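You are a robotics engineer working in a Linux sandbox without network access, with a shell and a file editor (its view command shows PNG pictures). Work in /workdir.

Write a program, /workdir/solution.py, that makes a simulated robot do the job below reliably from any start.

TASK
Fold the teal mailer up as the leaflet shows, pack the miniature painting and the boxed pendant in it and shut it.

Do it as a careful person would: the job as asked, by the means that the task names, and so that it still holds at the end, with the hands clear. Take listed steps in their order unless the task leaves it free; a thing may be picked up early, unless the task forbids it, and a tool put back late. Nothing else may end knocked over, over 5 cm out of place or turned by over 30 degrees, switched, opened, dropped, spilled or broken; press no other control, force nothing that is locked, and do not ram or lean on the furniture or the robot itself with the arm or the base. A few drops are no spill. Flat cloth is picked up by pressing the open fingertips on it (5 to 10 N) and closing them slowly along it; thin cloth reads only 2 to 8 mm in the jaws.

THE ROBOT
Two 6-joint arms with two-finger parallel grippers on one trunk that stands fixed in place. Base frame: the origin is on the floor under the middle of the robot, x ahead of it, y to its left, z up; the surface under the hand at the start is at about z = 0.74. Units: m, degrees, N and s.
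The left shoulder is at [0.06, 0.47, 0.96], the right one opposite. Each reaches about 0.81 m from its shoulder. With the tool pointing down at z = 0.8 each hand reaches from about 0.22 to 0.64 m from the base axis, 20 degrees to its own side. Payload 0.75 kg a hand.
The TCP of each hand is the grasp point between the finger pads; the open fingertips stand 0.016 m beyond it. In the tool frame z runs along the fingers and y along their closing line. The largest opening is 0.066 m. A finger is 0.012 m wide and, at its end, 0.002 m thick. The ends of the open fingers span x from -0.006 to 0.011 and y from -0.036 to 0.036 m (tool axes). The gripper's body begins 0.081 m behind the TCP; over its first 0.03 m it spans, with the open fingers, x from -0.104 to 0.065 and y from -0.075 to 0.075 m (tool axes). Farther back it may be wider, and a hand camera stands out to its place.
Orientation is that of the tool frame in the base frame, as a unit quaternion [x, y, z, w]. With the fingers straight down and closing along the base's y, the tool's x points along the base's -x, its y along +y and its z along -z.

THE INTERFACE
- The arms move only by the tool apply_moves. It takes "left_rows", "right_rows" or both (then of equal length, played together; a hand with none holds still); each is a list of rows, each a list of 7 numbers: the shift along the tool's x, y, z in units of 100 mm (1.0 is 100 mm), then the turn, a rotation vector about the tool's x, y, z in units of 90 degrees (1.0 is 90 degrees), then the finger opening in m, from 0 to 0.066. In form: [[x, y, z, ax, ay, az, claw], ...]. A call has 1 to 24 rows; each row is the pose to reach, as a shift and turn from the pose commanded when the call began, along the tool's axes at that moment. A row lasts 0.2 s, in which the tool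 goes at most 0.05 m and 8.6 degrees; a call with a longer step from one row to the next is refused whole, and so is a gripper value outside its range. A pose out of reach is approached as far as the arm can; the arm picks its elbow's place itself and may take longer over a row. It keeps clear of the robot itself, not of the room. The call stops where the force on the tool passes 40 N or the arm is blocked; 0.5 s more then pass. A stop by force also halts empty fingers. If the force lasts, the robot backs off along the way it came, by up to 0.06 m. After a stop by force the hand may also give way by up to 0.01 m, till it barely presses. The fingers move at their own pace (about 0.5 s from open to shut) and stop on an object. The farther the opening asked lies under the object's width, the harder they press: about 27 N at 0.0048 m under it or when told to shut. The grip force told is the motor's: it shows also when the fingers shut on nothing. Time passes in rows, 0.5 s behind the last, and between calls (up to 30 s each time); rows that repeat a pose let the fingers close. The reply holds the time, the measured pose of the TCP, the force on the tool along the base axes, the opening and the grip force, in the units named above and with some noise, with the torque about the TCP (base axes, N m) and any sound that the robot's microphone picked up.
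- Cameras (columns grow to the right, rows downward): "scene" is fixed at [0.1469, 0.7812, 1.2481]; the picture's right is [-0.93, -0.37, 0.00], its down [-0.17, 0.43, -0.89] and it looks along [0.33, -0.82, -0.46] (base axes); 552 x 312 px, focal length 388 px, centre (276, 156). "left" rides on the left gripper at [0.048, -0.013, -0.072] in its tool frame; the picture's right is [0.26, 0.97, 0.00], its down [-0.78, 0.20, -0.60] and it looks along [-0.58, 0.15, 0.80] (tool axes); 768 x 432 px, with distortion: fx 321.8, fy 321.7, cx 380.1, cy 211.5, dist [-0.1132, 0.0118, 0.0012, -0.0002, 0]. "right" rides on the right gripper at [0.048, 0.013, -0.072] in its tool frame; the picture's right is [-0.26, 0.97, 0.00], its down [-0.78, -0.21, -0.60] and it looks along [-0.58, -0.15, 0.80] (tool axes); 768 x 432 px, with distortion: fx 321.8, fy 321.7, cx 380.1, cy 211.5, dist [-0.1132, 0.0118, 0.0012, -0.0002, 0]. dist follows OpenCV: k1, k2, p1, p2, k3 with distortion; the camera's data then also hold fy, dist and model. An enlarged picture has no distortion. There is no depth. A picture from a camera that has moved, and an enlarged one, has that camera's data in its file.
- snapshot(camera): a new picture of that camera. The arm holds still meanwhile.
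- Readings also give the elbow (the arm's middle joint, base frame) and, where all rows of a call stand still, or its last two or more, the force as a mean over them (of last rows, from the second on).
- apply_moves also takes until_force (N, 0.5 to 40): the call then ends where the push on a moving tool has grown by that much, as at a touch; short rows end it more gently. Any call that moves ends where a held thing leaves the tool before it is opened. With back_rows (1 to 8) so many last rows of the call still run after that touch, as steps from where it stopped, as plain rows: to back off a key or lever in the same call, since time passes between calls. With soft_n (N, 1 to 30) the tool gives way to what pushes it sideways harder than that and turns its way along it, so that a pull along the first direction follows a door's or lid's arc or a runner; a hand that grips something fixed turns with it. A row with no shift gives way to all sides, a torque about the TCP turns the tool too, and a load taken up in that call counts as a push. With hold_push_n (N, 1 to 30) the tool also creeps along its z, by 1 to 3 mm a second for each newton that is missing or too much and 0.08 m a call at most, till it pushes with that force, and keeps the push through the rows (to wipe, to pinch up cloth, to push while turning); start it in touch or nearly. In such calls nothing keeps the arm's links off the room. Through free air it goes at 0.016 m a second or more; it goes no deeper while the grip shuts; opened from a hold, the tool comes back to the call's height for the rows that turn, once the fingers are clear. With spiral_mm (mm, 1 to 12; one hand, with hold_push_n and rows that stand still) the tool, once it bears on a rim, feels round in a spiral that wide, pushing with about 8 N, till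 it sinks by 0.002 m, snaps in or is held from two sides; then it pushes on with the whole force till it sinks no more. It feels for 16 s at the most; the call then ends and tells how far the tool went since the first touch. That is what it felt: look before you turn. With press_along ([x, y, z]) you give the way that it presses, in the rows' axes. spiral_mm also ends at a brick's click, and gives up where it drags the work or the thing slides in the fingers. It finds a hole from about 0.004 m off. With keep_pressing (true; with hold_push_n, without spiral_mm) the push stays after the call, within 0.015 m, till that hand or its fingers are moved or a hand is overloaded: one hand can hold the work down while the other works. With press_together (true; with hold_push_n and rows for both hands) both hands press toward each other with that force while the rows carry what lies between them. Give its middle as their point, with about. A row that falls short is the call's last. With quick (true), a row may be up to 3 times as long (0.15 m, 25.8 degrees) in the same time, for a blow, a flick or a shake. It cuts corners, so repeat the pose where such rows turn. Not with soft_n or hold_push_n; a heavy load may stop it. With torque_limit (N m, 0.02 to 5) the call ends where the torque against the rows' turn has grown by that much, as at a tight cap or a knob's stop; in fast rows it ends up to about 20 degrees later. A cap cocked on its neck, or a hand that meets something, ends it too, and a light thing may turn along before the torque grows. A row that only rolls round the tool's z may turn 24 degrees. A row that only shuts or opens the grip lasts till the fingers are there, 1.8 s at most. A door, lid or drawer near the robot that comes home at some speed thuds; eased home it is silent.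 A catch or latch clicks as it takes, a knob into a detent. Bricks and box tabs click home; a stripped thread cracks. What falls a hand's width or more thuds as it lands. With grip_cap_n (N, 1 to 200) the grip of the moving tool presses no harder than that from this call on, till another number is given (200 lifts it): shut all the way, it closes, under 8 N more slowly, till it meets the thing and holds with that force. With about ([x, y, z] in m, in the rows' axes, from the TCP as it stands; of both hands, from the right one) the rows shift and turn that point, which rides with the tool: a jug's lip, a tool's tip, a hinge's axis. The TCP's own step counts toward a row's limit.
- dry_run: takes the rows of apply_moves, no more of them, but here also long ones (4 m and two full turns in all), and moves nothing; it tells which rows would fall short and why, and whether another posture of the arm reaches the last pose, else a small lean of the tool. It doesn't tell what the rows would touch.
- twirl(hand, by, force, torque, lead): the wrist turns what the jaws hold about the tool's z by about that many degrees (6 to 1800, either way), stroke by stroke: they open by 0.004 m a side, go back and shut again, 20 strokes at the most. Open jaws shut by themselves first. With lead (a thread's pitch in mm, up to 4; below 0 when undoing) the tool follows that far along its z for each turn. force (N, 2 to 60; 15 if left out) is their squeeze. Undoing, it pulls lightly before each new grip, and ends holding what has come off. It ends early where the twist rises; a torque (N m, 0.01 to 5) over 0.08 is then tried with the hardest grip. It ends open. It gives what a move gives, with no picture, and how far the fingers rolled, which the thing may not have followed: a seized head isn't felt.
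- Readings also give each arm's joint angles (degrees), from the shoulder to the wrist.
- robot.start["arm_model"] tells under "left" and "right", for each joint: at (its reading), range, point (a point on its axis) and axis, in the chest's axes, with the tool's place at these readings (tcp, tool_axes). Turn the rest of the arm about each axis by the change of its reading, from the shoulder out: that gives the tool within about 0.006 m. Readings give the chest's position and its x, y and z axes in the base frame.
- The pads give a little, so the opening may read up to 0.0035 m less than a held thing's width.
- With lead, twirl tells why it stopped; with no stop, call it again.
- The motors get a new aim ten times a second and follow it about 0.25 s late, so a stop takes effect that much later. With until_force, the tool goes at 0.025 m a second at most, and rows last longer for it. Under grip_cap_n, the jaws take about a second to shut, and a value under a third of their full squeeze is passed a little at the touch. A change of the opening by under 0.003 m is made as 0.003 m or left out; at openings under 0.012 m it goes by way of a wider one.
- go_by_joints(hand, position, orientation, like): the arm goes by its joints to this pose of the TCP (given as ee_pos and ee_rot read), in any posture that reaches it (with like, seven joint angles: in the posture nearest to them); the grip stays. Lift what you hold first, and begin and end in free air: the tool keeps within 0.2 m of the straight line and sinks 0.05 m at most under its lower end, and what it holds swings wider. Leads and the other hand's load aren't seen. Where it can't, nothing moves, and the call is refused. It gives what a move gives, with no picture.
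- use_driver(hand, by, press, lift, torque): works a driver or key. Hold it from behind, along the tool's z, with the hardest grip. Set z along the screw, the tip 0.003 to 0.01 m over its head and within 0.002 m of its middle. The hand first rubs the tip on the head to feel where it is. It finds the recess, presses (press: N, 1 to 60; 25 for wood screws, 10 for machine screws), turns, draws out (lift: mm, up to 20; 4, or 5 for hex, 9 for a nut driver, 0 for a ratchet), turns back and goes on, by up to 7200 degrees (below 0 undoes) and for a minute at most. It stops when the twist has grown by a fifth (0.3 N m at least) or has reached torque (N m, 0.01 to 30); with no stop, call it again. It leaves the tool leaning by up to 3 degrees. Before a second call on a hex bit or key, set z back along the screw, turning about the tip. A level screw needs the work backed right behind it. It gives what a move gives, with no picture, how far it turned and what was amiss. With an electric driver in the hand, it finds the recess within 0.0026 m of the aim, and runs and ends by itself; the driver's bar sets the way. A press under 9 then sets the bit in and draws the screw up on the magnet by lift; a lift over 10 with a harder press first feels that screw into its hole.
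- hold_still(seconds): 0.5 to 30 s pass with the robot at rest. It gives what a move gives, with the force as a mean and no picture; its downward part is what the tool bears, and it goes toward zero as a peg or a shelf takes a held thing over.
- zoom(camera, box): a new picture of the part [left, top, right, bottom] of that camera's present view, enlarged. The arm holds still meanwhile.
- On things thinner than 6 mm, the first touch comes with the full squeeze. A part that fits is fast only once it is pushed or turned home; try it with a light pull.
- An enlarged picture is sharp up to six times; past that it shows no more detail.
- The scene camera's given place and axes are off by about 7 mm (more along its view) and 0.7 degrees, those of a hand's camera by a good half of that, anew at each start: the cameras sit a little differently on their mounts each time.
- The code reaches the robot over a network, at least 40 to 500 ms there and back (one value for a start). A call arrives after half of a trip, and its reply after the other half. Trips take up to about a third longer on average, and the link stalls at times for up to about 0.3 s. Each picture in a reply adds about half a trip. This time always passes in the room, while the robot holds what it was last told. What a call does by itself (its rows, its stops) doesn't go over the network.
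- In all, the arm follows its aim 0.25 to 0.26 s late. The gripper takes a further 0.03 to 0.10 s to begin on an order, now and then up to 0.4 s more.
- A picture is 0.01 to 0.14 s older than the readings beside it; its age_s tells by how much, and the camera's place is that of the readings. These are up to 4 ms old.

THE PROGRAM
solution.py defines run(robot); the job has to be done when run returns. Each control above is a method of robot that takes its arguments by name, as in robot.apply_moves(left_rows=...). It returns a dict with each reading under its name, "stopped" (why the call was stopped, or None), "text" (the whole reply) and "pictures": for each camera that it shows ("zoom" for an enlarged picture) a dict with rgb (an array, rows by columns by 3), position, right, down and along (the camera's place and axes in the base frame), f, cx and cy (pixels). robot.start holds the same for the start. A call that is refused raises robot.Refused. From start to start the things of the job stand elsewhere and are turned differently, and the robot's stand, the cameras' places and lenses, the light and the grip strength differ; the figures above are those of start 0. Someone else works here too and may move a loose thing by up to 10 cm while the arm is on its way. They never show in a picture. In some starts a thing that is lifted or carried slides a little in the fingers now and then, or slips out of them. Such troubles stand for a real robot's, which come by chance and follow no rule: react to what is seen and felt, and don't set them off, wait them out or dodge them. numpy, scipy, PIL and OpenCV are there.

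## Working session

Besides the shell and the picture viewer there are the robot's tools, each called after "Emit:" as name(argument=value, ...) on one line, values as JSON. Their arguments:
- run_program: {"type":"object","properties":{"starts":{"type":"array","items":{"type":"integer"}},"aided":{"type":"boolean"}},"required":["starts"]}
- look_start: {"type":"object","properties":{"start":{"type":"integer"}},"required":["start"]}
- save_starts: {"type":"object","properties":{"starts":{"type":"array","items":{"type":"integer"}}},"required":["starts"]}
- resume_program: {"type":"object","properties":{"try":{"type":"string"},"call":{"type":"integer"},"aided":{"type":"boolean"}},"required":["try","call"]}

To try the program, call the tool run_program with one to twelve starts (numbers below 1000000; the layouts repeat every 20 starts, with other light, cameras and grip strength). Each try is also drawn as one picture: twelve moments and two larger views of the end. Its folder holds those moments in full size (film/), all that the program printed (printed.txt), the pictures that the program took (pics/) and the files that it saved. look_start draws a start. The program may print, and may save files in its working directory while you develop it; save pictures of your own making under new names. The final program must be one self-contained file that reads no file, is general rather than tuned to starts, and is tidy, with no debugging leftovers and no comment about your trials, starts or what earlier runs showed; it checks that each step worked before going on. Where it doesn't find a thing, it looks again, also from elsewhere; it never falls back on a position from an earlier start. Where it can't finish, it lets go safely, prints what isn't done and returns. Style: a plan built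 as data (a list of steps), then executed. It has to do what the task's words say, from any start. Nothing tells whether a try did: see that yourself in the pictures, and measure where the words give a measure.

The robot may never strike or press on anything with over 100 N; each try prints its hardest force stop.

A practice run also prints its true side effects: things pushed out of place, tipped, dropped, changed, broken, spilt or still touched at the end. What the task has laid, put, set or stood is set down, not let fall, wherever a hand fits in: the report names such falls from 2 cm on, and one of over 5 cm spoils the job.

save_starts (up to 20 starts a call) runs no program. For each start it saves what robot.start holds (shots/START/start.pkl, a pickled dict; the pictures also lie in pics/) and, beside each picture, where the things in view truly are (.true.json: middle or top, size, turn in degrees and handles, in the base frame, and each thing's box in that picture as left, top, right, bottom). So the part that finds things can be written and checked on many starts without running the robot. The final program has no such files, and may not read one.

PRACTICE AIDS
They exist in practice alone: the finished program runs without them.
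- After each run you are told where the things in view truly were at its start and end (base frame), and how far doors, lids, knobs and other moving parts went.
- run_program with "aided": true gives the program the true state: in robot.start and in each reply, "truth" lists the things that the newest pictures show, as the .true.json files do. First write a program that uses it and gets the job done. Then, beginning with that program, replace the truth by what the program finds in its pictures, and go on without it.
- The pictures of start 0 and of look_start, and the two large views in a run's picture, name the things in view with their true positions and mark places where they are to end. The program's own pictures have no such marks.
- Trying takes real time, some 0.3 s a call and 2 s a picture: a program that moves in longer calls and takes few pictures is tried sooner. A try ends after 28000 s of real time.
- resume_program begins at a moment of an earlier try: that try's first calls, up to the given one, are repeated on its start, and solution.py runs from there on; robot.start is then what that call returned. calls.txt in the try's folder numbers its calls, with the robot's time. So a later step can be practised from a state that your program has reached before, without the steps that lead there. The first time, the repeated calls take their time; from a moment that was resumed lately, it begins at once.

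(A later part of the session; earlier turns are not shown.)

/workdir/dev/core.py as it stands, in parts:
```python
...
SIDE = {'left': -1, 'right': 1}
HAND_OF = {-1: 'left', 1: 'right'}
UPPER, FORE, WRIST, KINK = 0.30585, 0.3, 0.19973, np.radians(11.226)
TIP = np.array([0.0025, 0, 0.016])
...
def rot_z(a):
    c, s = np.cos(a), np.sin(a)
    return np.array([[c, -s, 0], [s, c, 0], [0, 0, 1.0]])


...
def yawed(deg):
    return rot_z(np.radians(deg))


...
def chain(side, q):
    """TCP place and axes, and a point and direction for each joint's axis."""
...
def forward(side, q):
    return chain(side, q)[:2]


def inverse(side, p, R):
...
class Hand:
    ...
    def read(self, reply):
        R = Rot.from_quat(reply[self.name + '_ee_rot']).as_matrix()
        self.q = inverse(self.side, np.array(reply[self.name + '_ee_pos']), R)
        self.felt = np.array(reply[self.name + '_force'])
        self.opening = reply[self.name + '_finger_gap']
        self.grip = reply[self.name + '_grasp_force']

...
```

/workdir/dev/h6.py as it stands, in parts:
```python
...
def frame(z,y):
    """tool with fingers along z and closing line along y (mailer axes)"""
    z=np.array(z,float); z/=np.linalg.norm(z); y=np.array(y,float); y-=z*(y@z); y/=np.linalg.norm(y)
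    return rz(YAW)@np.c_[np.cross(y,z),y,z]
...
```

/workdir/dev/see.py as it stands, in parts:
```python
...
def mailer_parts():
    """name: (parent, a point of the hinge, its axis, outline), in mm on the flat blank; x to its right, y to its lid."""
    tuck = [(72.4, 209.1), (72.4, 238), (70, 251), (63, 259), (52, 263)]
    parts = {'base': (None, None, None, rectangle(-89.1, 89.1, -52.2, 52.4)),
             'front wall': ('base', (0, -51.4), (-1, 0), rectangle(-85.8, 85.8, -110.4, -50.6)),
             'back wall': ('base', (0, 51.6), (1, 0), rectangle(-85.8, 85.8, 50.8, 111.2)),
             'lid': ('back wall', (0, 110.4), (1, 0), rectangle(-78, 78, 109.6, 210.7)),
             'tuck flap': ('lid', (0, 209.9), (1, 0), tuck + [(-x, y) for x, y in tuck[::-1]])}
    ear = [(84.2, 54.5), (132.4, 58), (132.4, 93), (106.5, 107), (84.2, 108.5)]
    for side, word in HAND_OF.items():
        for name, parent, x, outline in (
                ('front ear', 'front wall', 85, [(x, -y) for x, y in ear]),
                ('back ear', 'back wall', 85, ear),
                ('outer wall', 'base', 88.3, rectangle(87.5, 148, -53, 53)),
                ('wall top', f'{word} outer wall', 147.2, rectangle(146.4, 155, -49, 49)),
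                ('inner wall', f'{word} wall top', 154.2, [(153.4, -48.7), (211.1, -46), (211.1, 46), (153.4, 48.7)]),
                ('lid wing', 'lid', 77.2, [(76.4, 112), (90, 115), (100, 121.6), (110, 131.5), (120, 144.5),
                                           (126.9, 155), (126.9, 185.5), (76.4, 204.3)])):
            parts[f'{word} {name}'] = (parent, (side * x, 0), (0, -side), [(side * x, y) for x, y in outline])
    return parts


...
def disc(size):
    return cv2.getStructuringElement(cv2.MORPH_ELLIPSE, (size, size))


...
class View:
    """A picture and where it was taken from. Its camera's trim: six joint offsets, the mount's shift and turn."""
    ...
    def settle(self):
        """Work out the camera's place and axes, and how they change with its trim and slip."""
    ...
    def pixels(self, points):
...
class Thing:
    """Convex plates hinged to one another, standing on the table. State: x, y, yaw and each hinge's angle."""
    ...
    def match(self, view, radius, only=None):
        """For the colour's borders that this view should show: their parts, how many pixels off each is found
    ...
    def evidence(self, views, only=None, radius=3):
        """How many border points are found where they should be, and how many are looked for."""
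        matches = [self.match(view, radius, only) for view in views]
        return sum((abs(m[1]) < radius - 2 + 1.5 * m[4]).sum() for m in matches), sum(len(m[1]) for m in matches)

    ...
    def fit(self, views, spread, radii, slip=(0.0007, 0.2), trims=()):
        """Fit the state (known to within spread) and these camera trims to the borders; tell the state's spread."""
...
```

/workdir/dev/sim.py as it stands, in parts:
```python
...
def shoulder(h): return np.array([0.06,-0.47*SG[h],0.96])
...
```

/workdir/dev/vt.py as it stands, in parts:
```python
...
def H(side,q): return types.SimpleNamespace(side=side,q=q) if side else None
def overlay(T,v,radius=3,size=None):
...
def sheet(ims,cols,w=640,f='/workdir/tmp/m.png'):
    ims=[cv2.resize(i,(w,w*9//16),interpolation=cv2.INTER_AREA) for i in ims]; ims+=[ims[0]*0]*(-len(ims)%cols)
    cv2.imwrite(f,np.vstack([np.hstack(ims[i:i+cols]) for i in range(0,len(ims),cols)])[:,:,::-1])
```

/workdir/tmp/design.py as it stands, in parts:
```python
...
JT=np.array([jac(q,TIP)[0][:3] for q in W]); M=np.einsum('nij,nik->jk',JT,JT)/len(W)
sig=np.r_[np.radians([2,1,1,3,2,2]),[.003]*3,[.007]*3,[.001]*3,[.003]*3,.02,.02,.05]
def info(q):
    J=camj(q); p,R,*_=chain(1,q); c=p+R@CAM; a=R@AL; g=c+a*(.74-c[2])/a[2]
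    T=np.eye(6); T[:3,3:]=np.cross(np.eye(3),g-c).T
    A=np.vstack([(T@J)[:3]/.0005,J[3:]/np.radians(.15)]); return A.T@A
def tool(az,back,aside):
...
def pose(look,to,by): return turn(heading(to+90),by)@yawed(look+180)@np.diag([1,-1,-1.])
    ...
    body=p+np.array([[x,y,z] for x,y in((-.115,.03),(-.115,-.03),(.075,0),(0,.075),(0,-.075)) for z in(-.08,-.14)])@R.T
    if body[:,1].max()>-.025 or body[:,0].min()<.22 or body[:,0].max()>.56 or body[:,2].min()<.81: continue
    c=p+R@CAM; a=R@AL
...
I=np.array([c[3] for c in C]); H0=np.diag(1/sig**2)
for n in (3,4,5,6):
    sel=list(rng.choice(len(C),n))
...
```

View /workdir/tmp/m.png

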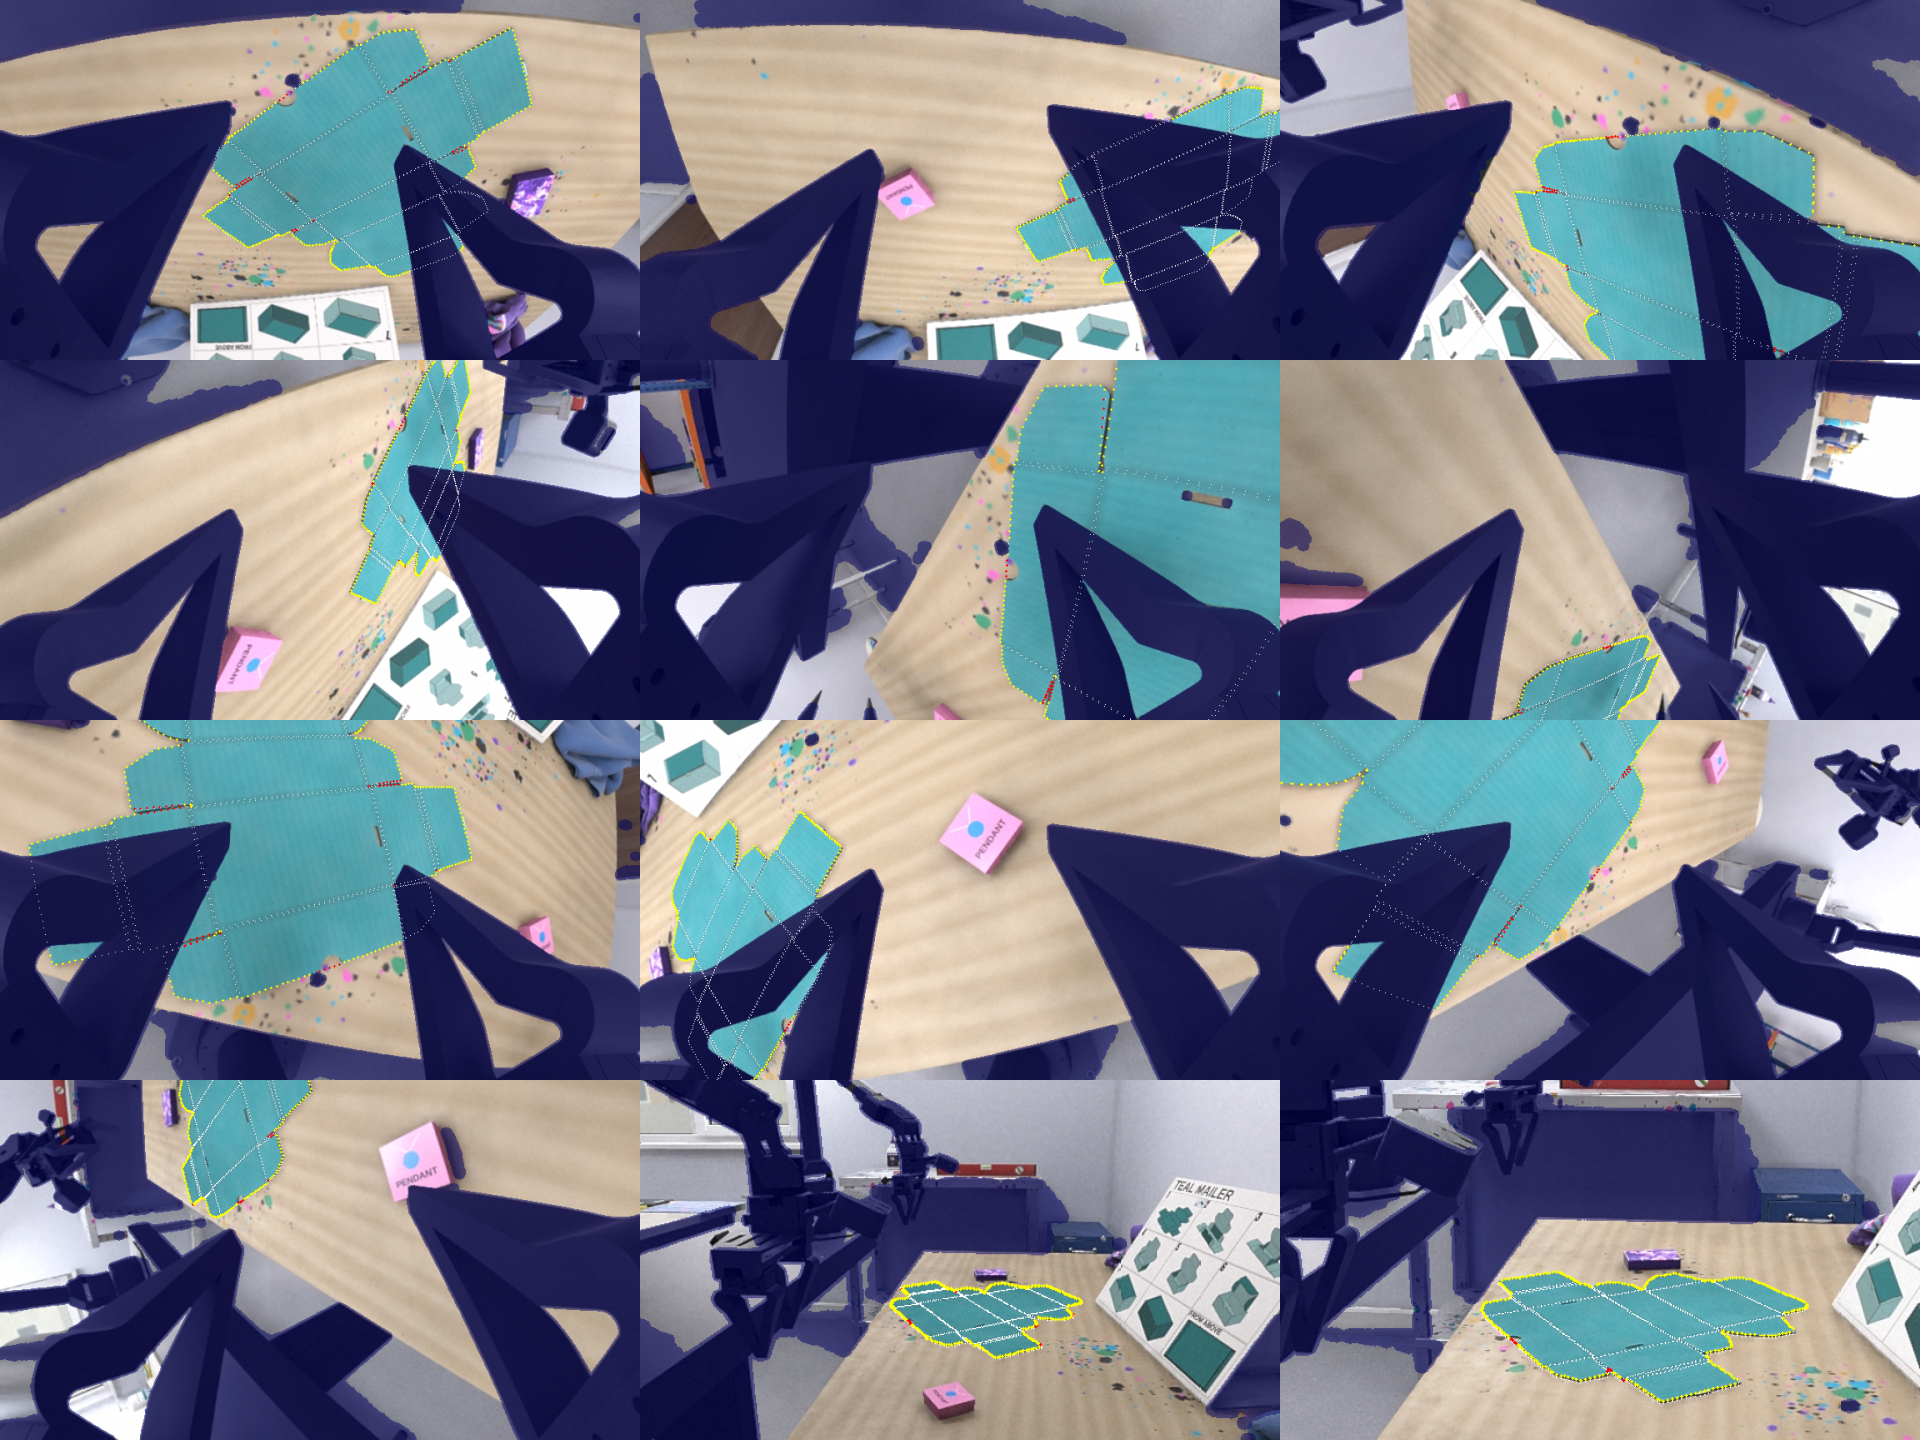

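```bash
cd /workdir; cat > tmp/t2.py <<'E'
exec(open('/workdir/dev/vt.py').read()); np.set_printoptions(precision=4)
for s in range(20):
    st=pickle.load(open(f'shots/{s}/start.pkl','rb')); o=[]
    for k,n in HAND_OF.items():
        q=np.degrees(inverse(k,np.array(st[n+'_ee_pos']),Rot.from_quat(st[n+'_ee_rot']).as_matrix())); j=np.array(st[n+'_joint angles'])
        m=st['arm_model'][n]; o.append((np.array(m['point'][0]),(q-[k*j[0],j[1],j[3],k*j[4],j[5],k*j[6]]).round(1)))
    if s<4 or s in(9,10,17): print(s,st['chest position'],np.array(st['chest axes']).ravel()[[1,2,5]],o[0][0],o[1][0],o[0][1],o[1][1])
E
python3 tmp/t2.py
cat > tmp/t3.py <<'E'
exec(open('/workdir/dev/vt.py').read())
C=pickle.load(open('tmp/cal.pkl','rb')); ALL={}
for s in C:
    D=pickle.load(open(f'runs/047_start{s}/cal.pkl','rb')); M=Thing('mailer',teal,3,mailer_parts(),True); M.state[:]=C[s]['state']
    tr=D['views'][0]['truth']['teal mailer']; ALL[s]=[]
    for d,sl in zip(D['views'][:10],C[s]['slips']):
        v=View(d['pic'],C[s]['trim'][d['side']],H(d['side'],d['q'])); v.slip[:]=sl; v.settle(); M.fit([v],np.full(19,1e-5),(3,3),slip=(.03,4))
        _,o,_,Jc,no=M.match(v,3); ok=abs(o)<2; I=(Jc[ok]/no[ok,None]).T@(Jc[ok]/no[ok,None])/4
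        R=rot_z(np.radians(tr['yaw'])-M.state[2]); ALL[s].append(dict(side=d['side'],q=d['q'],pic={k:x for k,x in d['pic'].items() if k!='rgb'},place=np.r_[tr['centre'][:2],.74]+R@(v.place-M.centre),axes=R@v.axes,I=I,c=np.r_[tr['centre'][:2],.74]))
pickle.dump(ALL,open('tmp/pnp.pkl','wb'))
E
python3 tmp/t3.py
cat > tmp/t4.py <<'E'
exec(open('/workdir/dev/vt.py').read()); from scipy.optimize import least_squares
ALL=pickle.load(open('tmp/pnp.pkl','rb'))
def pred(d,x):
    s,q=d['side'],d['q']; p0,R0=forward(s,q); place=np.array(d['pic']['position']); axes=Rot.from_matrix(np.array([d['pic'][k] for k in('right','down','along')]).T).as_matrix()
    p,R,pts,ax=chain(s,q); m=[(pts[2]+pts[1])/2,(pts[2]+pts[3])/2,p-R[:,2]*.12]; ms=[.8,.8,.9]
    tau=np.array([sum(ms[k]*np.cross(m[k]-pts[j],[0,0,-9.8])@ax[j] for k in range(lo,3)) for j,lo in enumerate([0,0,1,2,2,2])])
    p,R=forward(s,q+x[:6]+x[18:24]*tau+x[24:30]*(q-[s*.7,.5,1.7,0,.9,0])); place=p+R@R0.T@(place-p0)+R@x[6:9]; axes=Rot.from_rotvec(R@x[9:12]).as_matrix()@R@R0.T@axes
    B=Rot.from_rotvec(x[15:18]).as_matrix(); return d['c']+B@(place-d['c'])+x[12:15],B@axes
def res(D,x):
    out=[]
    for d in D:
        p,A=pred(d,x); e=np.r_[d['place']-p,Rot.from_matrix(d['axes']@A.T).as_rotvec()]
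        Cv=np.linalg.inv(d['I'])+np.diag(np.r_[[.0002]*3,[.001]*3]**2); out.append(np.linalg.cholesky(np.linalg.inv(Cv)).T@e)
    return np.concatenate(out)
base=np.r_[np.radians([2,1,1,3,2,2]),[.003]*3,[.007]*3,.0004,.0004,1e-5,1e-5,1e-5,.004,[1e-6]*12]
for name,ch in (('plain',{}),('base shift',{12:.005,13:.005,14:.005}),('base 6',{12:.005,13:.005,14:.005,15:.01,16:.01,17:.01}),('gravity',{19:.005,20:.005,21:.02,22:.02}),('scale',{k:.02 for k in range(24,30)})):
    sg=base.copy()
    for k,v in ch.items(): sg[k]=v
    tot=[]
    for s in ALL:
        for side in(-1,1):
            D=[d for d in ALL[s] if d['side']==side]; r=least_squares(lambda z:np.r_[res(D,z*sg),z],np.zeros(30)); tot.append(2*r.cost)
            if name in sys.argv and s in(4,9,10,17): x=r.x*sg; print('    ',s,side,np.degrees(x[:6]),x[6:9]*1000,x[12:15]*1000,np.degrees(x[15:18]),x[19:23]*1000,x[24:]*100)
    print(name,np.round(tot))
E
python3 tmp/t4.py plain "base 6"
```

```text
0 [-0.0002, 0.0, 0.96] [0. 0. 0.] [ 0.06   0.47  -0.048] [ 0.06   -0.47   -0.0481] [-0.1 -0.   0.   0.1 -0.1 -0.1] [-0.   0.   0.   0.  -0.   0.1]
1 [0.0001, -0.0001, 0.9601] [0. 0. 0.] [ 0.06   0.47  -0.048] [ 0.06  -0.47  -0.048] [-0.  -0.1  0.1  0.  -0.1  0. ] [ 0.1 -0.1  0.  -0.1 -0.1  0. ]
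2 [-0.0001, 0.0001, 0.9601] [0. 0. 0.] [ 0.06   0.47  -0.048] [ 0.06  -0.47  -0.048] [-0.  -0.   0.   0.1 -0.  -0.1] [ 0. -0.  0. -0. -0. -0.]
3 [0.0002, 0.0, 0.9601] [0. 0. 0.] [ 0.06   0.47  -0.048] [ 0.06   -0.47   -0.0481] [ 0.1 -0.1  0.2  0.  -0.2 -0. ] [ 0.  0. -0. -0. -0.  0.]
9 [-0.0, 0.0001, 0.96] [0.0004 0.     0.    ] [ 0.06   0.47  -0.048] [ 0.06   -0.47   -0.0481] [-0.1 -0.1  0.1  0.1 -0.2 -0.2] [ 0.1  0.  -0.1 -0.1 -0.   0.1]
10 [-0.0, 0.0001, 0.9599] [0.0004 0.     0.    ] [ 0.06   0.47  -0.048] [ 0.06   -0.47   -0.0481] [ 0.  -0.   0.   0.   0.  -0.2] [-0.  -0.  -0.  -0.1 -0.1 -0. ]
17 [-0.0001, 0.0001, 0.96] [0.0004 0.     0.    ] [ 0.06   0.47  -0.048] [ 0.06   -0.47   -0.0481] [-0.1 -0.1  0.1  0.  -0.1 -0.1] [-0.   0.1 -0.2 -0.1  0.1  0. ]
     4 -1 [ 0.95 -0.72  0.73 -3.69 -1.37 -1.93] [  2.2   -0.85 -11.22] [-0.97  1.15 -0.  ] [-0.   -0.    0.43] [ 0.  0.  0. -0.] [ 0.  0. -0. -0.  0. -0.]
     4 1 [-0.93 -0.14  0.18  3.49 -1.19 -1.83] [-5.71  2.93  1.53] [-0.7 -1.3 -0. ] [ 0.   -0.   -0.12] [ 0.  0.  0. -0.] [ 0.  0. -0.  0.  0.  0.]
     9 -1 [-0.42 -0.48  0.68 -0.45 -3.36  1.97] [ 0.18  1.98 -0.35] [-0.95  1.36 -0.  ] [-0.   -0.    0.58] [ 0.  0.  0. -0.] [ 0.  0. -0. -0.  0. -0.]
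     9 1 [ 2.8   0.89 -0.95 -8.83  1.52 -0.3 ] [-1.3  -0.3   2.25] [1.18 1.29 0.  ] [-0.    0.   -0.44] [-0. -0. -0.  0.] [-0. -0.  0.  0. -0.  0.]
     10 -1 [-0.73 -0.13  0.14  0.39 -1.99 -1.96] [-0.36 -2.18  2.36] [-0.31  0.3   0.  ] [-0.    0.    0.44] [0. 0. 0. 0.] [ 0.  0. -0. -0.  0.  0.]
     10 1 [ 1.01 -0.06  0.36 -1.09 -2.63 -0.93] [ 3.12 -1.23 -5.51] [-0.65 -0.53 -0.  ] [-0.   -0.   -0.96] [ 0.  0.  0. -0.] [ 0.  0. -0. -0.  0. -0.]
     17 -1 [-0.78 -0.2   0.33  0.89 -1.56  1.32] [ 2.56 -0.74 -1.08] [-0.79  0.69 -0.  ] [-0.   -0.   -0.18] [0. 0. 0. 0.] [ 0.  0. -0. -0.  0. -0.]
     17 1 [-0.05 -0.28 -0.07  0.99  0.45 -3.72] [ 1.65 -0.59  0.4 ] [-0.39 -0.5  -0.  ] [ 0.    0.   -0.24] [ 0.  0.  0. -0.] [ 0.  0. -0. -0.  0. -0.]
plain [ 27.  10.  90.  66.  86. 111.  19.  53.  20.  17.  45.  38.]
base shift [25.  9. 31. 20. 16. 32. 11. 19.  8. 14. 10. 26.]
     4 -1 [ 1.11 -0.15  0.02 -3.64 -1.32 -1.77] [ 1.32 -0.17 -9.91] [-5.23  3.1   1.76] [-0.23  0.09  0.38] [ 0. -0.  0.  0.] [ 0.  0.  0. -0. -0. -0.]
     4 1 [-0.76  0.59 -0.35  3.59 -1.21 -1.58] [-6.36  2.7   2.62] [-1.56 -4.22  3.46] [ 0.14 -0.4   0.01] [ 0. -0. -0.  0.] [ 0.  0. -0.  0. -0.  0.]
     9 -1 [-0.32 -0.13 -0.19 -0.51 -3.23  2.07] [-1.3   2.63  0.88] [-6.21  4.6  -2.37] [0.11 0.27 0.48] [ 0. -0.  0. -0.] [-0.  0.  0. -0. -0. -0.]
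     9 1 [ 2.59 -0.   -0.05 -8.72  1.49  0.01] [-1.12  0.27  1.44] [ 3.72  5.56 -2.85] [-0.41 -0.23  0.03] [-0. -0.  0. -0.] [-0.  0.  0. -0.  0. -0.]
     10 -1 [-0.51 -0.17 -0.06  0.4  -1.96 -1.87] [-0.68 -2.08  2.89] [-3.45  0.53 -0.72] [0.1  0.26 0.31] [ 0.  0. -0.  0.] [ 0.  0. -0.  0. -0.  0.]
     10 1 [ 0.62  0.35 -0.11 -0.99 -2.6  -0.9 ] [ 2.77 -1.54 -4.61] [-5.73 -1.07  0.83] [-0.1  -0.16 -0.49] [-0. -0.  0. -0.] [ 0. -0.  0. -0. -0. -0.]
     17 -1 [-0.78  0.14 -0.2   0.83 -1.5   1.44] [ 1.78  0.04 -0.03] [-3.34  3.43  0.53] [ 0.06 -0.19 -0.14] [0. 0. 0. 0.] [-0.  0. -0. -0. -0. -0.]
     17 1 [-0.23 -0.35 -0.43  0.84  0.5  -4.02] [ 0.99 -0.9   1.05] [-3.14 -1.22 -2.69] [ 0.08  0.5  -0.35] [-0.  0.  0.  0.] [-0. -0. -0. -0.  0. -0.]
base 6 [19.  6. 24. 15. 12. 17.  9. 14.  7. 13.  8. 10.]
gravity [27.  8. 75. 45. 49. 81. 15. 42. 17. 16. 24. 31.]
scale [21.  7. 56. 38. 48. 65. 12. 38. 16. 15. 23. 31.]
```

```bash
cd /workdir; sed -i 's/\[.003\]\*3,\[.007\]\*3,\[.001\]\*3,\[.003\]\*3,/[.004]*3,[.007]*3,[.004]*3,[.005]*3,/; s/(T@J)\[:3\]\/.0005,J\[3:\]\/np.radians(.15)/(T@J)[:3]\/.0003,J[3:]\/np.radians(.1)/; s/for n in (3,4,5,6)/for n in (5,6,7)/; s/body\[:,1\].max()>-.025/body[:,1].max()>-.04/; s/body\[:,0\].max()>.56/body[:,0].max()>.53/' tmp/design.py
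cat >> tmp/design.py <<'E'
V=[((0.32, 0.14, 0.17), 15, 270, 0), ((0.32, 0.15, 0.10), 0, 270, 45), ((0.35, 0.19, 0.10), 75, 345, 45),((0.42, 0.19, 0.14), 165, 180, 45), ((0.46, 0.23, 0.17), 195, 255, 45)]
def ev(V):
    H=H0+sum(info(inverse(1,np.array([x,-y,.74+z])-pose(*k)@TIP,pose(*k))) for (x,y,z),*k in V); P=np.linalg.inv(H); return np.sqrt(np.einsum('nij,jk,nik->i',JT,P,JT)/len(W))*1000
print('used',ev(V))
E
python3 tmp/design.py 2>&1 | sed 's/np.int64//g' | tail -22
cat > tmp/t5.py <<'E'
exec(open('/workdir/tmp/t4.py').read().split("for name,ch")[0])
sg=base.copy(); sg[12:18]=[.004]*3+[.005]*3; sg[6:9]=.004; OBS={-1:[],1:[]}
for s in ALL:
    CAL=pickle.load(open(f'runs/047_start{s}/cal.pkl','rb'))['views']
    for side in(-1,1):
        D=[d for d in ALL[s] if d['side']==side]; x=least_squares(lambda z:np.r_[res(D,z*sg),z],np.zeros(30)).x*sg
        P=[d for d in CAL if d['side']==side]; G=np.median([cv2.resize((d['pic']['rgb'].astype(np.float32).max(2)),None,fx=4,fy=4,interpolation=cv2.INTER_CUBIC) for d in P],0); m=G<95
        m=cv2.morphologyEx(m.astype(np.uint8),cv2.MORPH_OPEN,disc(7)); ys,xs=np.nonzero(m); xs=(xs+.5)/4-.5; ys=(ys+.5)/4-.5; U=[]
        for (u0,v0,du,dv) in (((275,122,.8,-.6),(485,175,-.5,-.85)) if side<0 else ((275,168,.5,-.85),(485,115,-.8,-.6))):
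            k=np.hypot(xs-u0,ys-v0)<50; sc=(xs*du+ys*dv)[k]; top=sc>sc.max()-1; U.append((xs[k][top].mean(),ys[k][top].mean()))
        d=P[0]; p0,R0=np.array(d['reply'][HAND_OF[side]+'_ee_pos']),forward(side,d['q'])[1]; v=View(d['pic'],np.zeros(12),H(side,d['q']))
        OBS[side].append((v,R0.T@(v.place-p0),R0.T@v.axes,x,np.array(U)))
for side in OBS:
  for use in(0,1):
    def f(X):
        o=[]
        for v,c,A,x,U in OBS[side]: v.place=c+use*x[6:9]; v.axes=Rot.from_rotvec(use*x[9:12]).as_matrix()@A; o.append(v.pixels(X.reshape(2,3))-U)
        return np.r_[np.ravel(o),(X[[2,5]]-.016)*1e4]
    r=least_squares(f,np.array([0,-.033,.016,0,.033,.016])); print(side,use,r.x*1000,'rms px',r.fun[:-2].std().round(1)); 
    if use: print(r.fun[:-2].reshape(-1,4).round(1).T)
E
python3 tmp/t5.py
```

```text
5 tip rms mm 0.57
    [ 0.36 -0.19  0.12] ((75), (345), (45)) [ 28.  41.  76.  29.  98. -52.]
    [ 0.3  -0.25  0.18] ((15), (285), (45)) [ 15.  -0. 129.  52.  64. -30.]
    [ 0.32 -0.11  0.1 ] ((0), (255), (15)) [ 51.  19. 108.   9.  40.  45.]
    [ 0.4  -0.17  0.12] ((120), (180), (45)) [ 58.  18. 119. -70.  40.  -7.]
    [ 0.48 -0.11  0.18] ((150), (210), (30)) [  43.   22.   89.  -10.   40. -100.]
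6 tip rms mm 0.49
    [ 0.42 -0.13  0.08] ((150), (345), (15)) [  38.   43.   69.   12.   78. -115.]
    [ 0.44 -0.25  0.15] ((180), (240), (45)) [ 16.   7. 126.  72.  31. 136.]
    [ 0.32 -0.11  0.08] ((15), (240), (15)) [ 53.  20. 109.   3.  35.  36.]
    [ 0.42 -0.13  0.12] ((165), (180), (45)) [ 59.  24. 108. -65.  42. -58.]
    [ 0.36 -0.19  0.12] ((75), (345), (45)) [ 28.  41.  76.  29.  98. -52.]
    [ 0.46 -0.11  0.15] ((135), (225), (30)) [ 42.  21.  96.   3.  32. -96.]
7 tip rms mm 0.45
    [ 0.36 -0.19  0.12] ((75), (345), (45)) [ 28.  41.  76.  29.  98. -52.]
    [ 0.3  -0.19  0.15] ((0), (270), (45)) [ 28.   1. 135.  68.  42. -25.]
    [ 0.32 -0.11  0.08] ((15), (240), (15)) [ 53.  20. 109.   3.  35.  36.]
    [ 0.46 -0.11  0.15] ((135), (225), (30)) [ 42.  21.  96.   3.  32. -96.]
    [ 0.36 -0.19  0.12] ((75), (345), (45)) [ 28.  41.  76.  29.  98. -52.]
    [ 0.48 -0.23  0.18] ((195), (255), (45)) [ 14.  15. 107.  56.  48. 143.]
    [ 0.42 -0.13  0.12] ((165), (180), (45)) [ 59.  24. 108. -65.  42. -58.]
used [0.27 0.29 0.44]
-1 0 [  9.68 -32.95  16.01   9.17  32.83  16.02] rms px 7.4
-1 1 [  8.22 -33.7   16.01   7.78  32.71  16.  ] rms px 2.2
[[ 0.5  3.5  3.4 -4.  -4.1  1.3]
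 [-1.4 -0.4  0.7  0.7 -1.6  2.1]
 [ 0.3  3.3  2.1 -2.5 -3.5  0.8]
 [-0.6 -1.3  0.9  0.7 -2.2  2.4]]
1 0 [  8.78 -33.48  16.     9.2   34.14  16.  ] rms px 7.3
1 1 [  7.59 -33.14  16.     8.03  33.6   16.  ] rms px 1.1
[[-0.6 -0.  -1.7  1.9  0.3  0.2]
 [-0.1  0.1 -1.1  0.2  1.7 -0.8]
 [-0.9 -0.3 -1.   1.7  1.4 -0.9]
 [ 1.1 -0.5 -2.7  0.3  1.8 -0. ]]
```

```bash
cd /workdir
cat > tmp/t6.py <<'E'
exec(open('/workdir/dev/vt.py').read())
C=pickle.load(open('tmp/cal.pkl','rb')); box=(60,-125,225,225); k=4
xs=np.arange(box[0],box[2],1/k); ys=np.arange(box[3],box[1],-1/k); X,Y=np.meshgrid(xs,ys); A=np.zeros((*X.shape,3)); W=np.zeros(X.shape)+1e-9
for s in (2,9,10,13):
    D=pickle.load(open(f'runs/047_start{s}/cal.pkl','rb')); st=C[s]['state']
    for d,sl in zip(D['views'][:10],C[s]['slips']):
        v=View(d['pic'],C[s]['trim'][d['side']],H(d['side'],d['q'])); v.slip[:]=sl; v.settle()
        for m in(1,-1):
            P=np.stack([m*X,Y,X*0+3],-1)/1000@rot_z(st[2]).T+[*st[:2],.74]; uv=v.pixels(P).astype(np.float32); r=P-v.place; n=np.linalg.norm(r,axis=-1)
            w=cv2.remap((~v.machine).astype(np.float32),uv,None,1)*(-r[...,2]/n)**8/n**6; A+=cv2.remap(d['pic']['rgb'],uv,None,2)*w[...,None]; W+=w
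im=np.ascontiguousarray((A/W[...,None]).clip(0,255).astype(np.uint8))
for n,p in mailer_parts().items(): cv2.polylines(im,[np.int32([((x-box[0])*k*16,(box[3]-y)*k*16) for x,y in p[3]])],True,(255,0,0),1,cv2.LINE_AA,4)
cv2.imwrite('tmp/m.png',np.rot90(im)[:,:,::-1])
E
python3 tmp/t6.py
```

```text
(no output)
```

View /workdir/tmp/m.png

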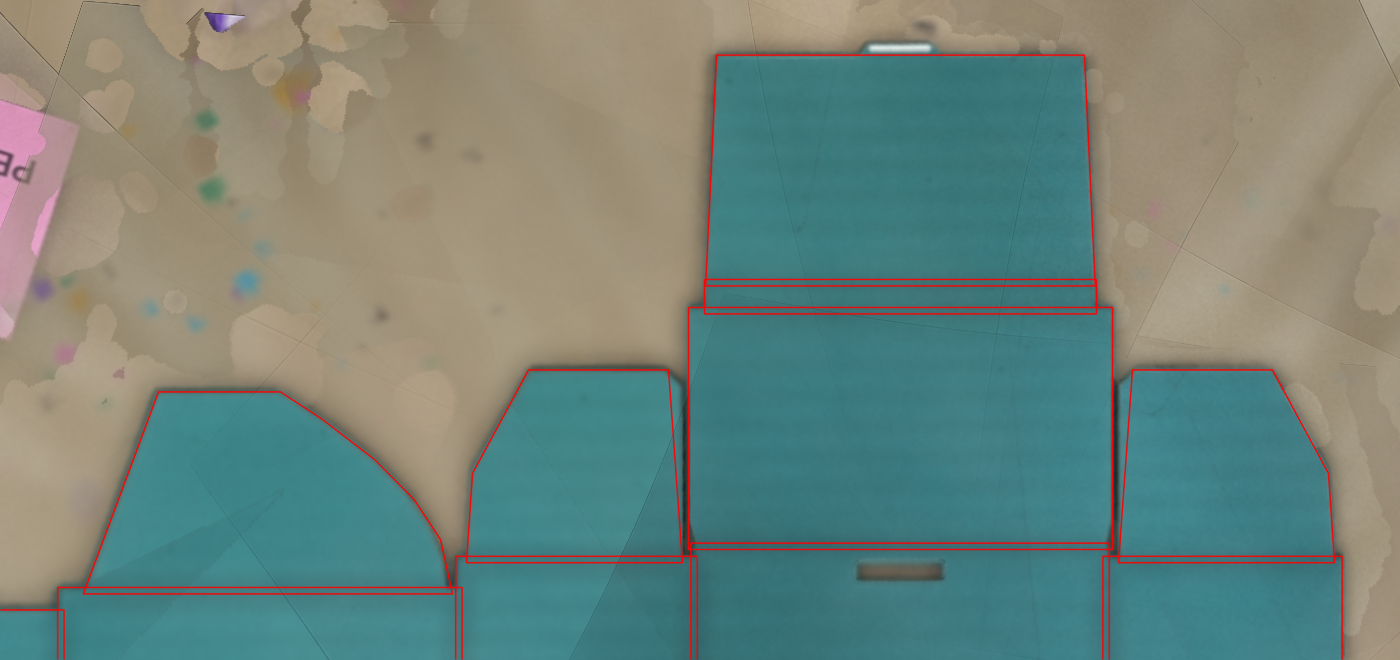

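```bash
cd /workdir; sed -i 's/ear = \[(84.2, 54.5), (132.4, 58), (132.4, 93)/ear = [(84.2, 54.3), (130, 54.3), (132.6, 57.5), (132.6, 93)/' dev/see.py
cat > tmp/t7.py <<'E'
exec(open('/workdir/dev/vt.py').read())
DQ6={-1:np.radians([1.27,0.25,-0.45,-2.35,1.64,1.58]),1:np.radians([1.89,0.75,-0.62,-4.5,-0.49,0.68]),0:np.zeros(6)}
ims=[]
for f in sys.argv[1:]:
    S=pickle.load(open(f,'rb')); M=Thing('mailer',teal,3,mailer_parts(),True); T=S['truth']; m=T['teal mailer']; M.state[:3]=*m['centre'][:2],np.radians(m['yaw'])
    for n in M.names[1:]: M[n]=T[n]['now']
    true=M.state.copy(); V=[View(S['pics'][n],np.r_[DQ6[k],np.zeros(6)],H(k,S['q'].get(k))) for k,n in((0,'scene'),(-1,'left'),(1,'right'))]; t0=time.process_time()
    M.fit(V,np.full(19,1e-4),(20,12,6,3),slip=(.005,.6)); sp=M.fit(V,np.r_[.005,.005,.05,[.1]*16],(6,3),slip=(.005,.6))
    print(f,[f'{a}/{b}' for a,b in(M.evidence([v]) for v in V)],round(time.process_time()-t0,2),' '.join(f"{''.join(w[0] for w in n.split())}{np.degrees(true[3+i]):.0f}{np.degrees(M.state-true)[3+i]:+.1f}({np.degrees(sp[3+i]):.1f})" for i,n in enumerate(M.names[1:]) if sp[3+i]<.06))
    ims+=[overlay(M,v) for v in V]
sheet(ims,3,600)
E
python3 tmp/t7.py runs/041_start6/snap{18,20,23,26}.pkl runs/046_start6/snap{27,29}.pkl
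```

```text
runs/041_start6/snap18.pkl ['176/193', '15/21', '171/177'] 0.13 fw88+0.4(0.6) bw88+0.6(0.6) l-1-0.5(0.8) tf-0+0.7(1.1) low90+0.7(3.1) llw0-0.4(0.8) rfe90+0.1(1.4) rbe90+1.2(1.6) row0-0.6(1.4) rlw1-0.5(0.8)
runs/041_start6/snap20.pkl ['131/133', '6/13', '70/77'] 0.11 fw89-0.4(1.2) bw88+0.2(1.0) l-1+0.0(1.2) tf-0+0.7(1.2) llw0+0.3(0.8) row82+0.4(1.8) rlw1-0.4(1.4)
runs/041_start6/snap23.pkl ['207/227', '123/136', '78/91'] 0.13 fw89+0.1(0.5) bw89+0.1(0.5) l-1-0.3(0.7) tf-0+1.1(1.1) low90-0.8(2.2) llw0-0.1(0.8) row52+0.3(1.0) rlw102-0.8(1.7)
runs/041_start6/snap26.pkl ['183/194', '118/128', '115/130'] 0.12 fw89-0.3(0.5) bw89+0.2(0.5) l-1-0.1(0.7) tf-0+0.6(1.2) low90-0.9(1.7) llw98-2.3(2.5) row40+0.6(2.0) rwt57+2.1(2.8) riw64+2.0(2.7) rlw102+0.8(1.6)
runs/046_start6/snap27.pkl ['88/90', '95/96', '129/146'] 0.11 fw90-0.1(0.6) bw90+0.3(0.9) l1-0.8(1.3) tf47+0.3(1.1) low90-0.6(1.3) llw94-1.7(2.3) row90+2.9(2.0)
runs/046_start6/snap29.pkl ['85/85', '90/91', '119/122'] 0.11 fw89-0.3(0.9) bw91+0.4(0.9) low90-0.5(1.7)
```

View /workdir/tmp/m.png

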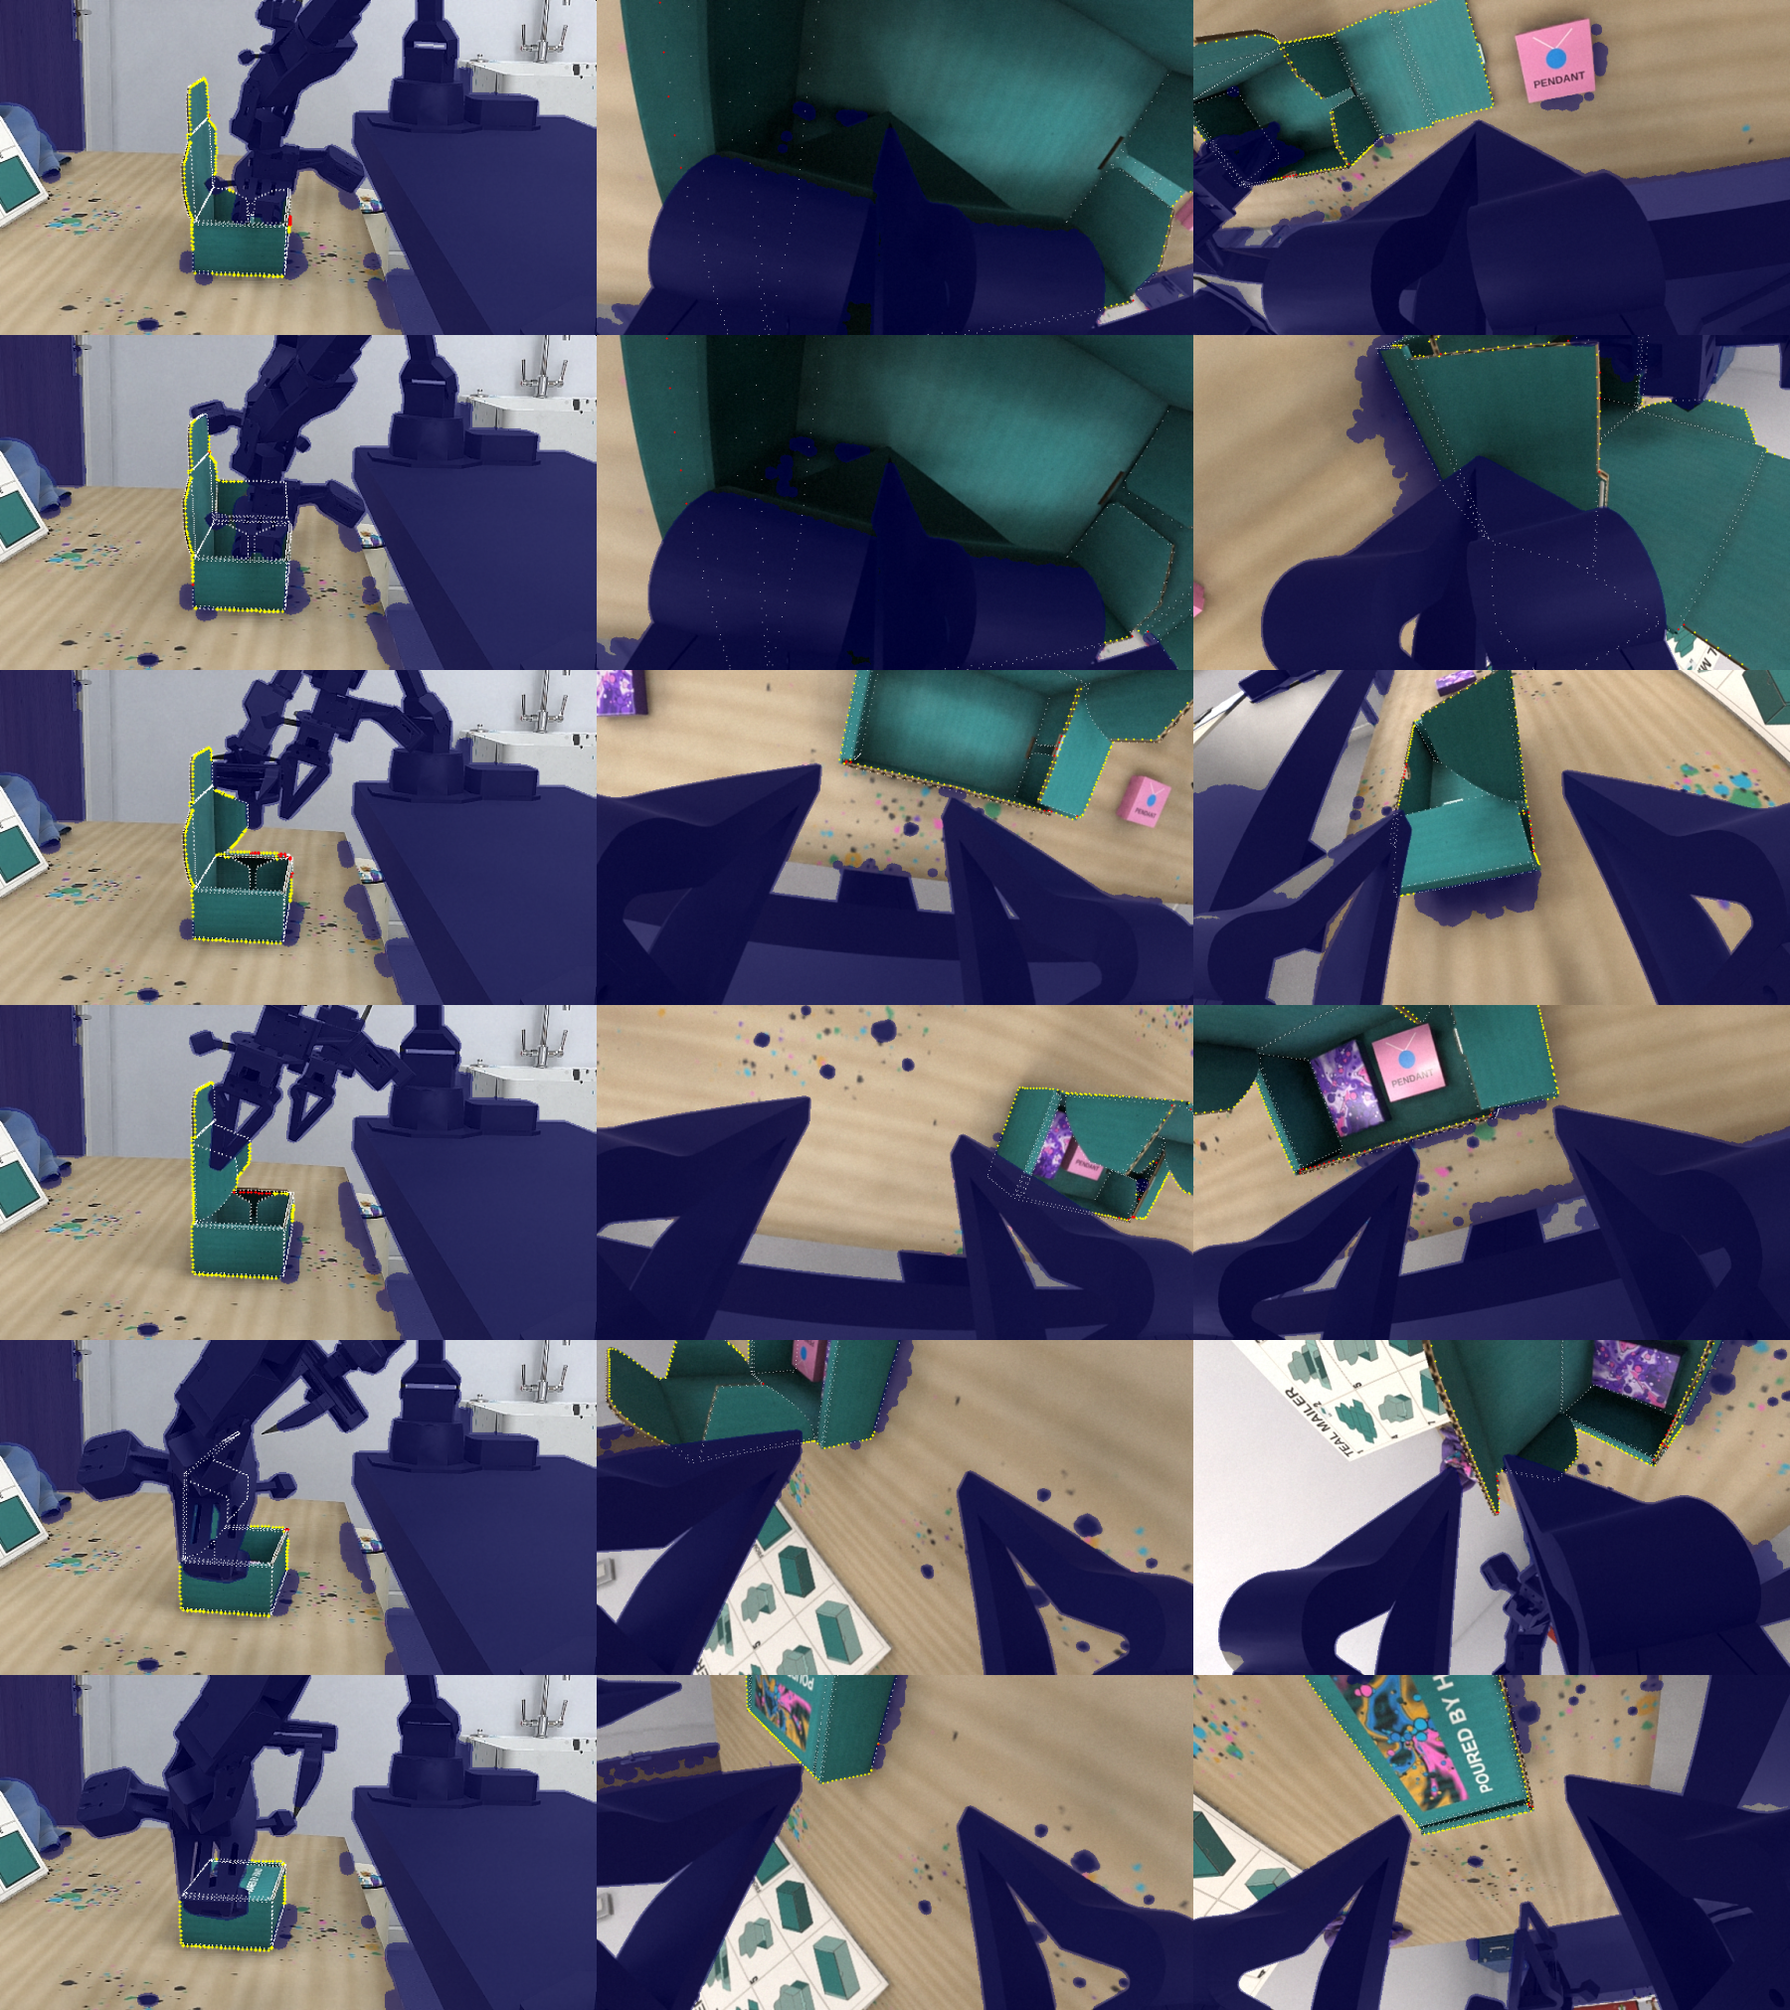

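```bash
cd /workdir; cat > tmp/t8.py <<'E'
exec(open('/workdir/dev/vt.py').read())
W={-1:[],1:[]}; BODY=[]
for f in ['runs/031_start6','runs/033_start6','runs/034_start6','runs/035_start6','runs/037_start6','runs/038_start6','runs/044_start6','runs/046_start6']:
    m=None
    for r in pickle.load(open(f+'/log.pkl','rb')):
        for t in r.get('truth',[]):
            if t['name']=='teal mailer': m=t
        if not m or 'left_ee_pos' not in r or abs(m['yaw']+90)>8: continue
        for n,s in SIDE.items():
            p=np.array(r[n+'_ee_pos']); R=Rot.from_quat(r[n+'_ee_rot']).as_matrix(); loc=lambda p: (p-[*m['centre'][:2],.74])@yawed(m['yaw'])*1000
            if abs(loc(p)[0])<240: 
                W[s].append((*loc(p-R[:,2]*WRIST),*loc(p),int(f[5:8])))
                for x,y,z in [(x,y,z) for x,y in((-.104,.022),(-.104,-.022),(.065,0),(0,.075),(0,-.075)) for z in(-.081,-.14)]:
                    b=loc(p+R@[x,y,z]); BODY.append((*b,*loc(p),int(f[5:8])))
W={s:np.array(w) for s,w in W.items()}; BODY=np.array(BODY)
def reach(s,c,yaw): return np.linalg.norm(W[s][:,:3]/1000@yawed(yaw).T+[*c,.74]-shoulder(s),axis=1)
for s in W:
    d=reach(s,(.355,0),-90); o=np.argsort(-d); seen=[]
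    for i in o:
        if all(np.linalg.norm(W[s][i,:3]-W[s][j,:3])>40 for j in seen): seen.append(i); print(s,d[i].round(3),W[s][i].round())
        if len(seen)>5: break
low=BODY[BODY[:,2]<105]; seen=[]
for b in low[np.argsort(low[:,1])]:
    if all(np.linalg.norm(b[:3]-a)>40 for a in seen): seen.append(b[:3]); print('body',b.round())
    if len(seen)>4: break
E
python3 tmp/t8.py; grep -n "stand" dev/sim.py | cut -c1-250
```

```text
-1 0.564 [-111.  139.  231.  -40.   56.   64.   33.]
-1 0.562 [-82. 109. 178. -10.  27.  11.  31.]
-1 0.56 [-83. 109. 236. -12.  25.  70.  31.]
-1 0.558 [-27.  38. 282.  -8.  16.  85.  33.]
-1 0.54 [ -6. -28. 293.   3. -10.  94.  33.]
-1 0.535 [ -7. -26. 217.   4. -11.  18.  33.]
1 0.578 [150. 185. 259.  92. 174.  68.  33.]
1 0.578 [ 82.  64. 453.  21.  54. 264.  44.]
1 0.576 [154. 187. 216.  96. 175.  25.  33.]
1 0.572 [ 66.  62. 412.   7.  49. 222.  46.]
1 0.565 [233. 212. 303. 172. 202. 113.  33.]
1 0.557 [171. 169. 294. 101. 141. 109.  33.]
body [-204. -176.   94. -146.  -98.   57.   35.]
body [-147. -174.   76.  -89.  -96.   37.   35.]
body [  37. -160.  102.   42.  -85.   22.   31.]
body [ 237. -143.  101.  188.  -58.   67.   34.]
body [ 191. -137.   66.  142.  -52.   32.   34.]
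68:    <asset>{''.join(meshes)}</asset><worldbody><geom name="table" type="box" pos="{edge+.4} 0 .72" size=".4 .8 .02" friction=".4" rgba=".8 .7 .5 1"/><geom name="stand" type="box" pos="0.04 0 .63" size=".12 .6 .2" rgba=".5 .5 .5 1"/>{mail}{its}{arm
154:                if s.names[g] in('table','stand') or 'forearm' in s.names[g]: continue
```

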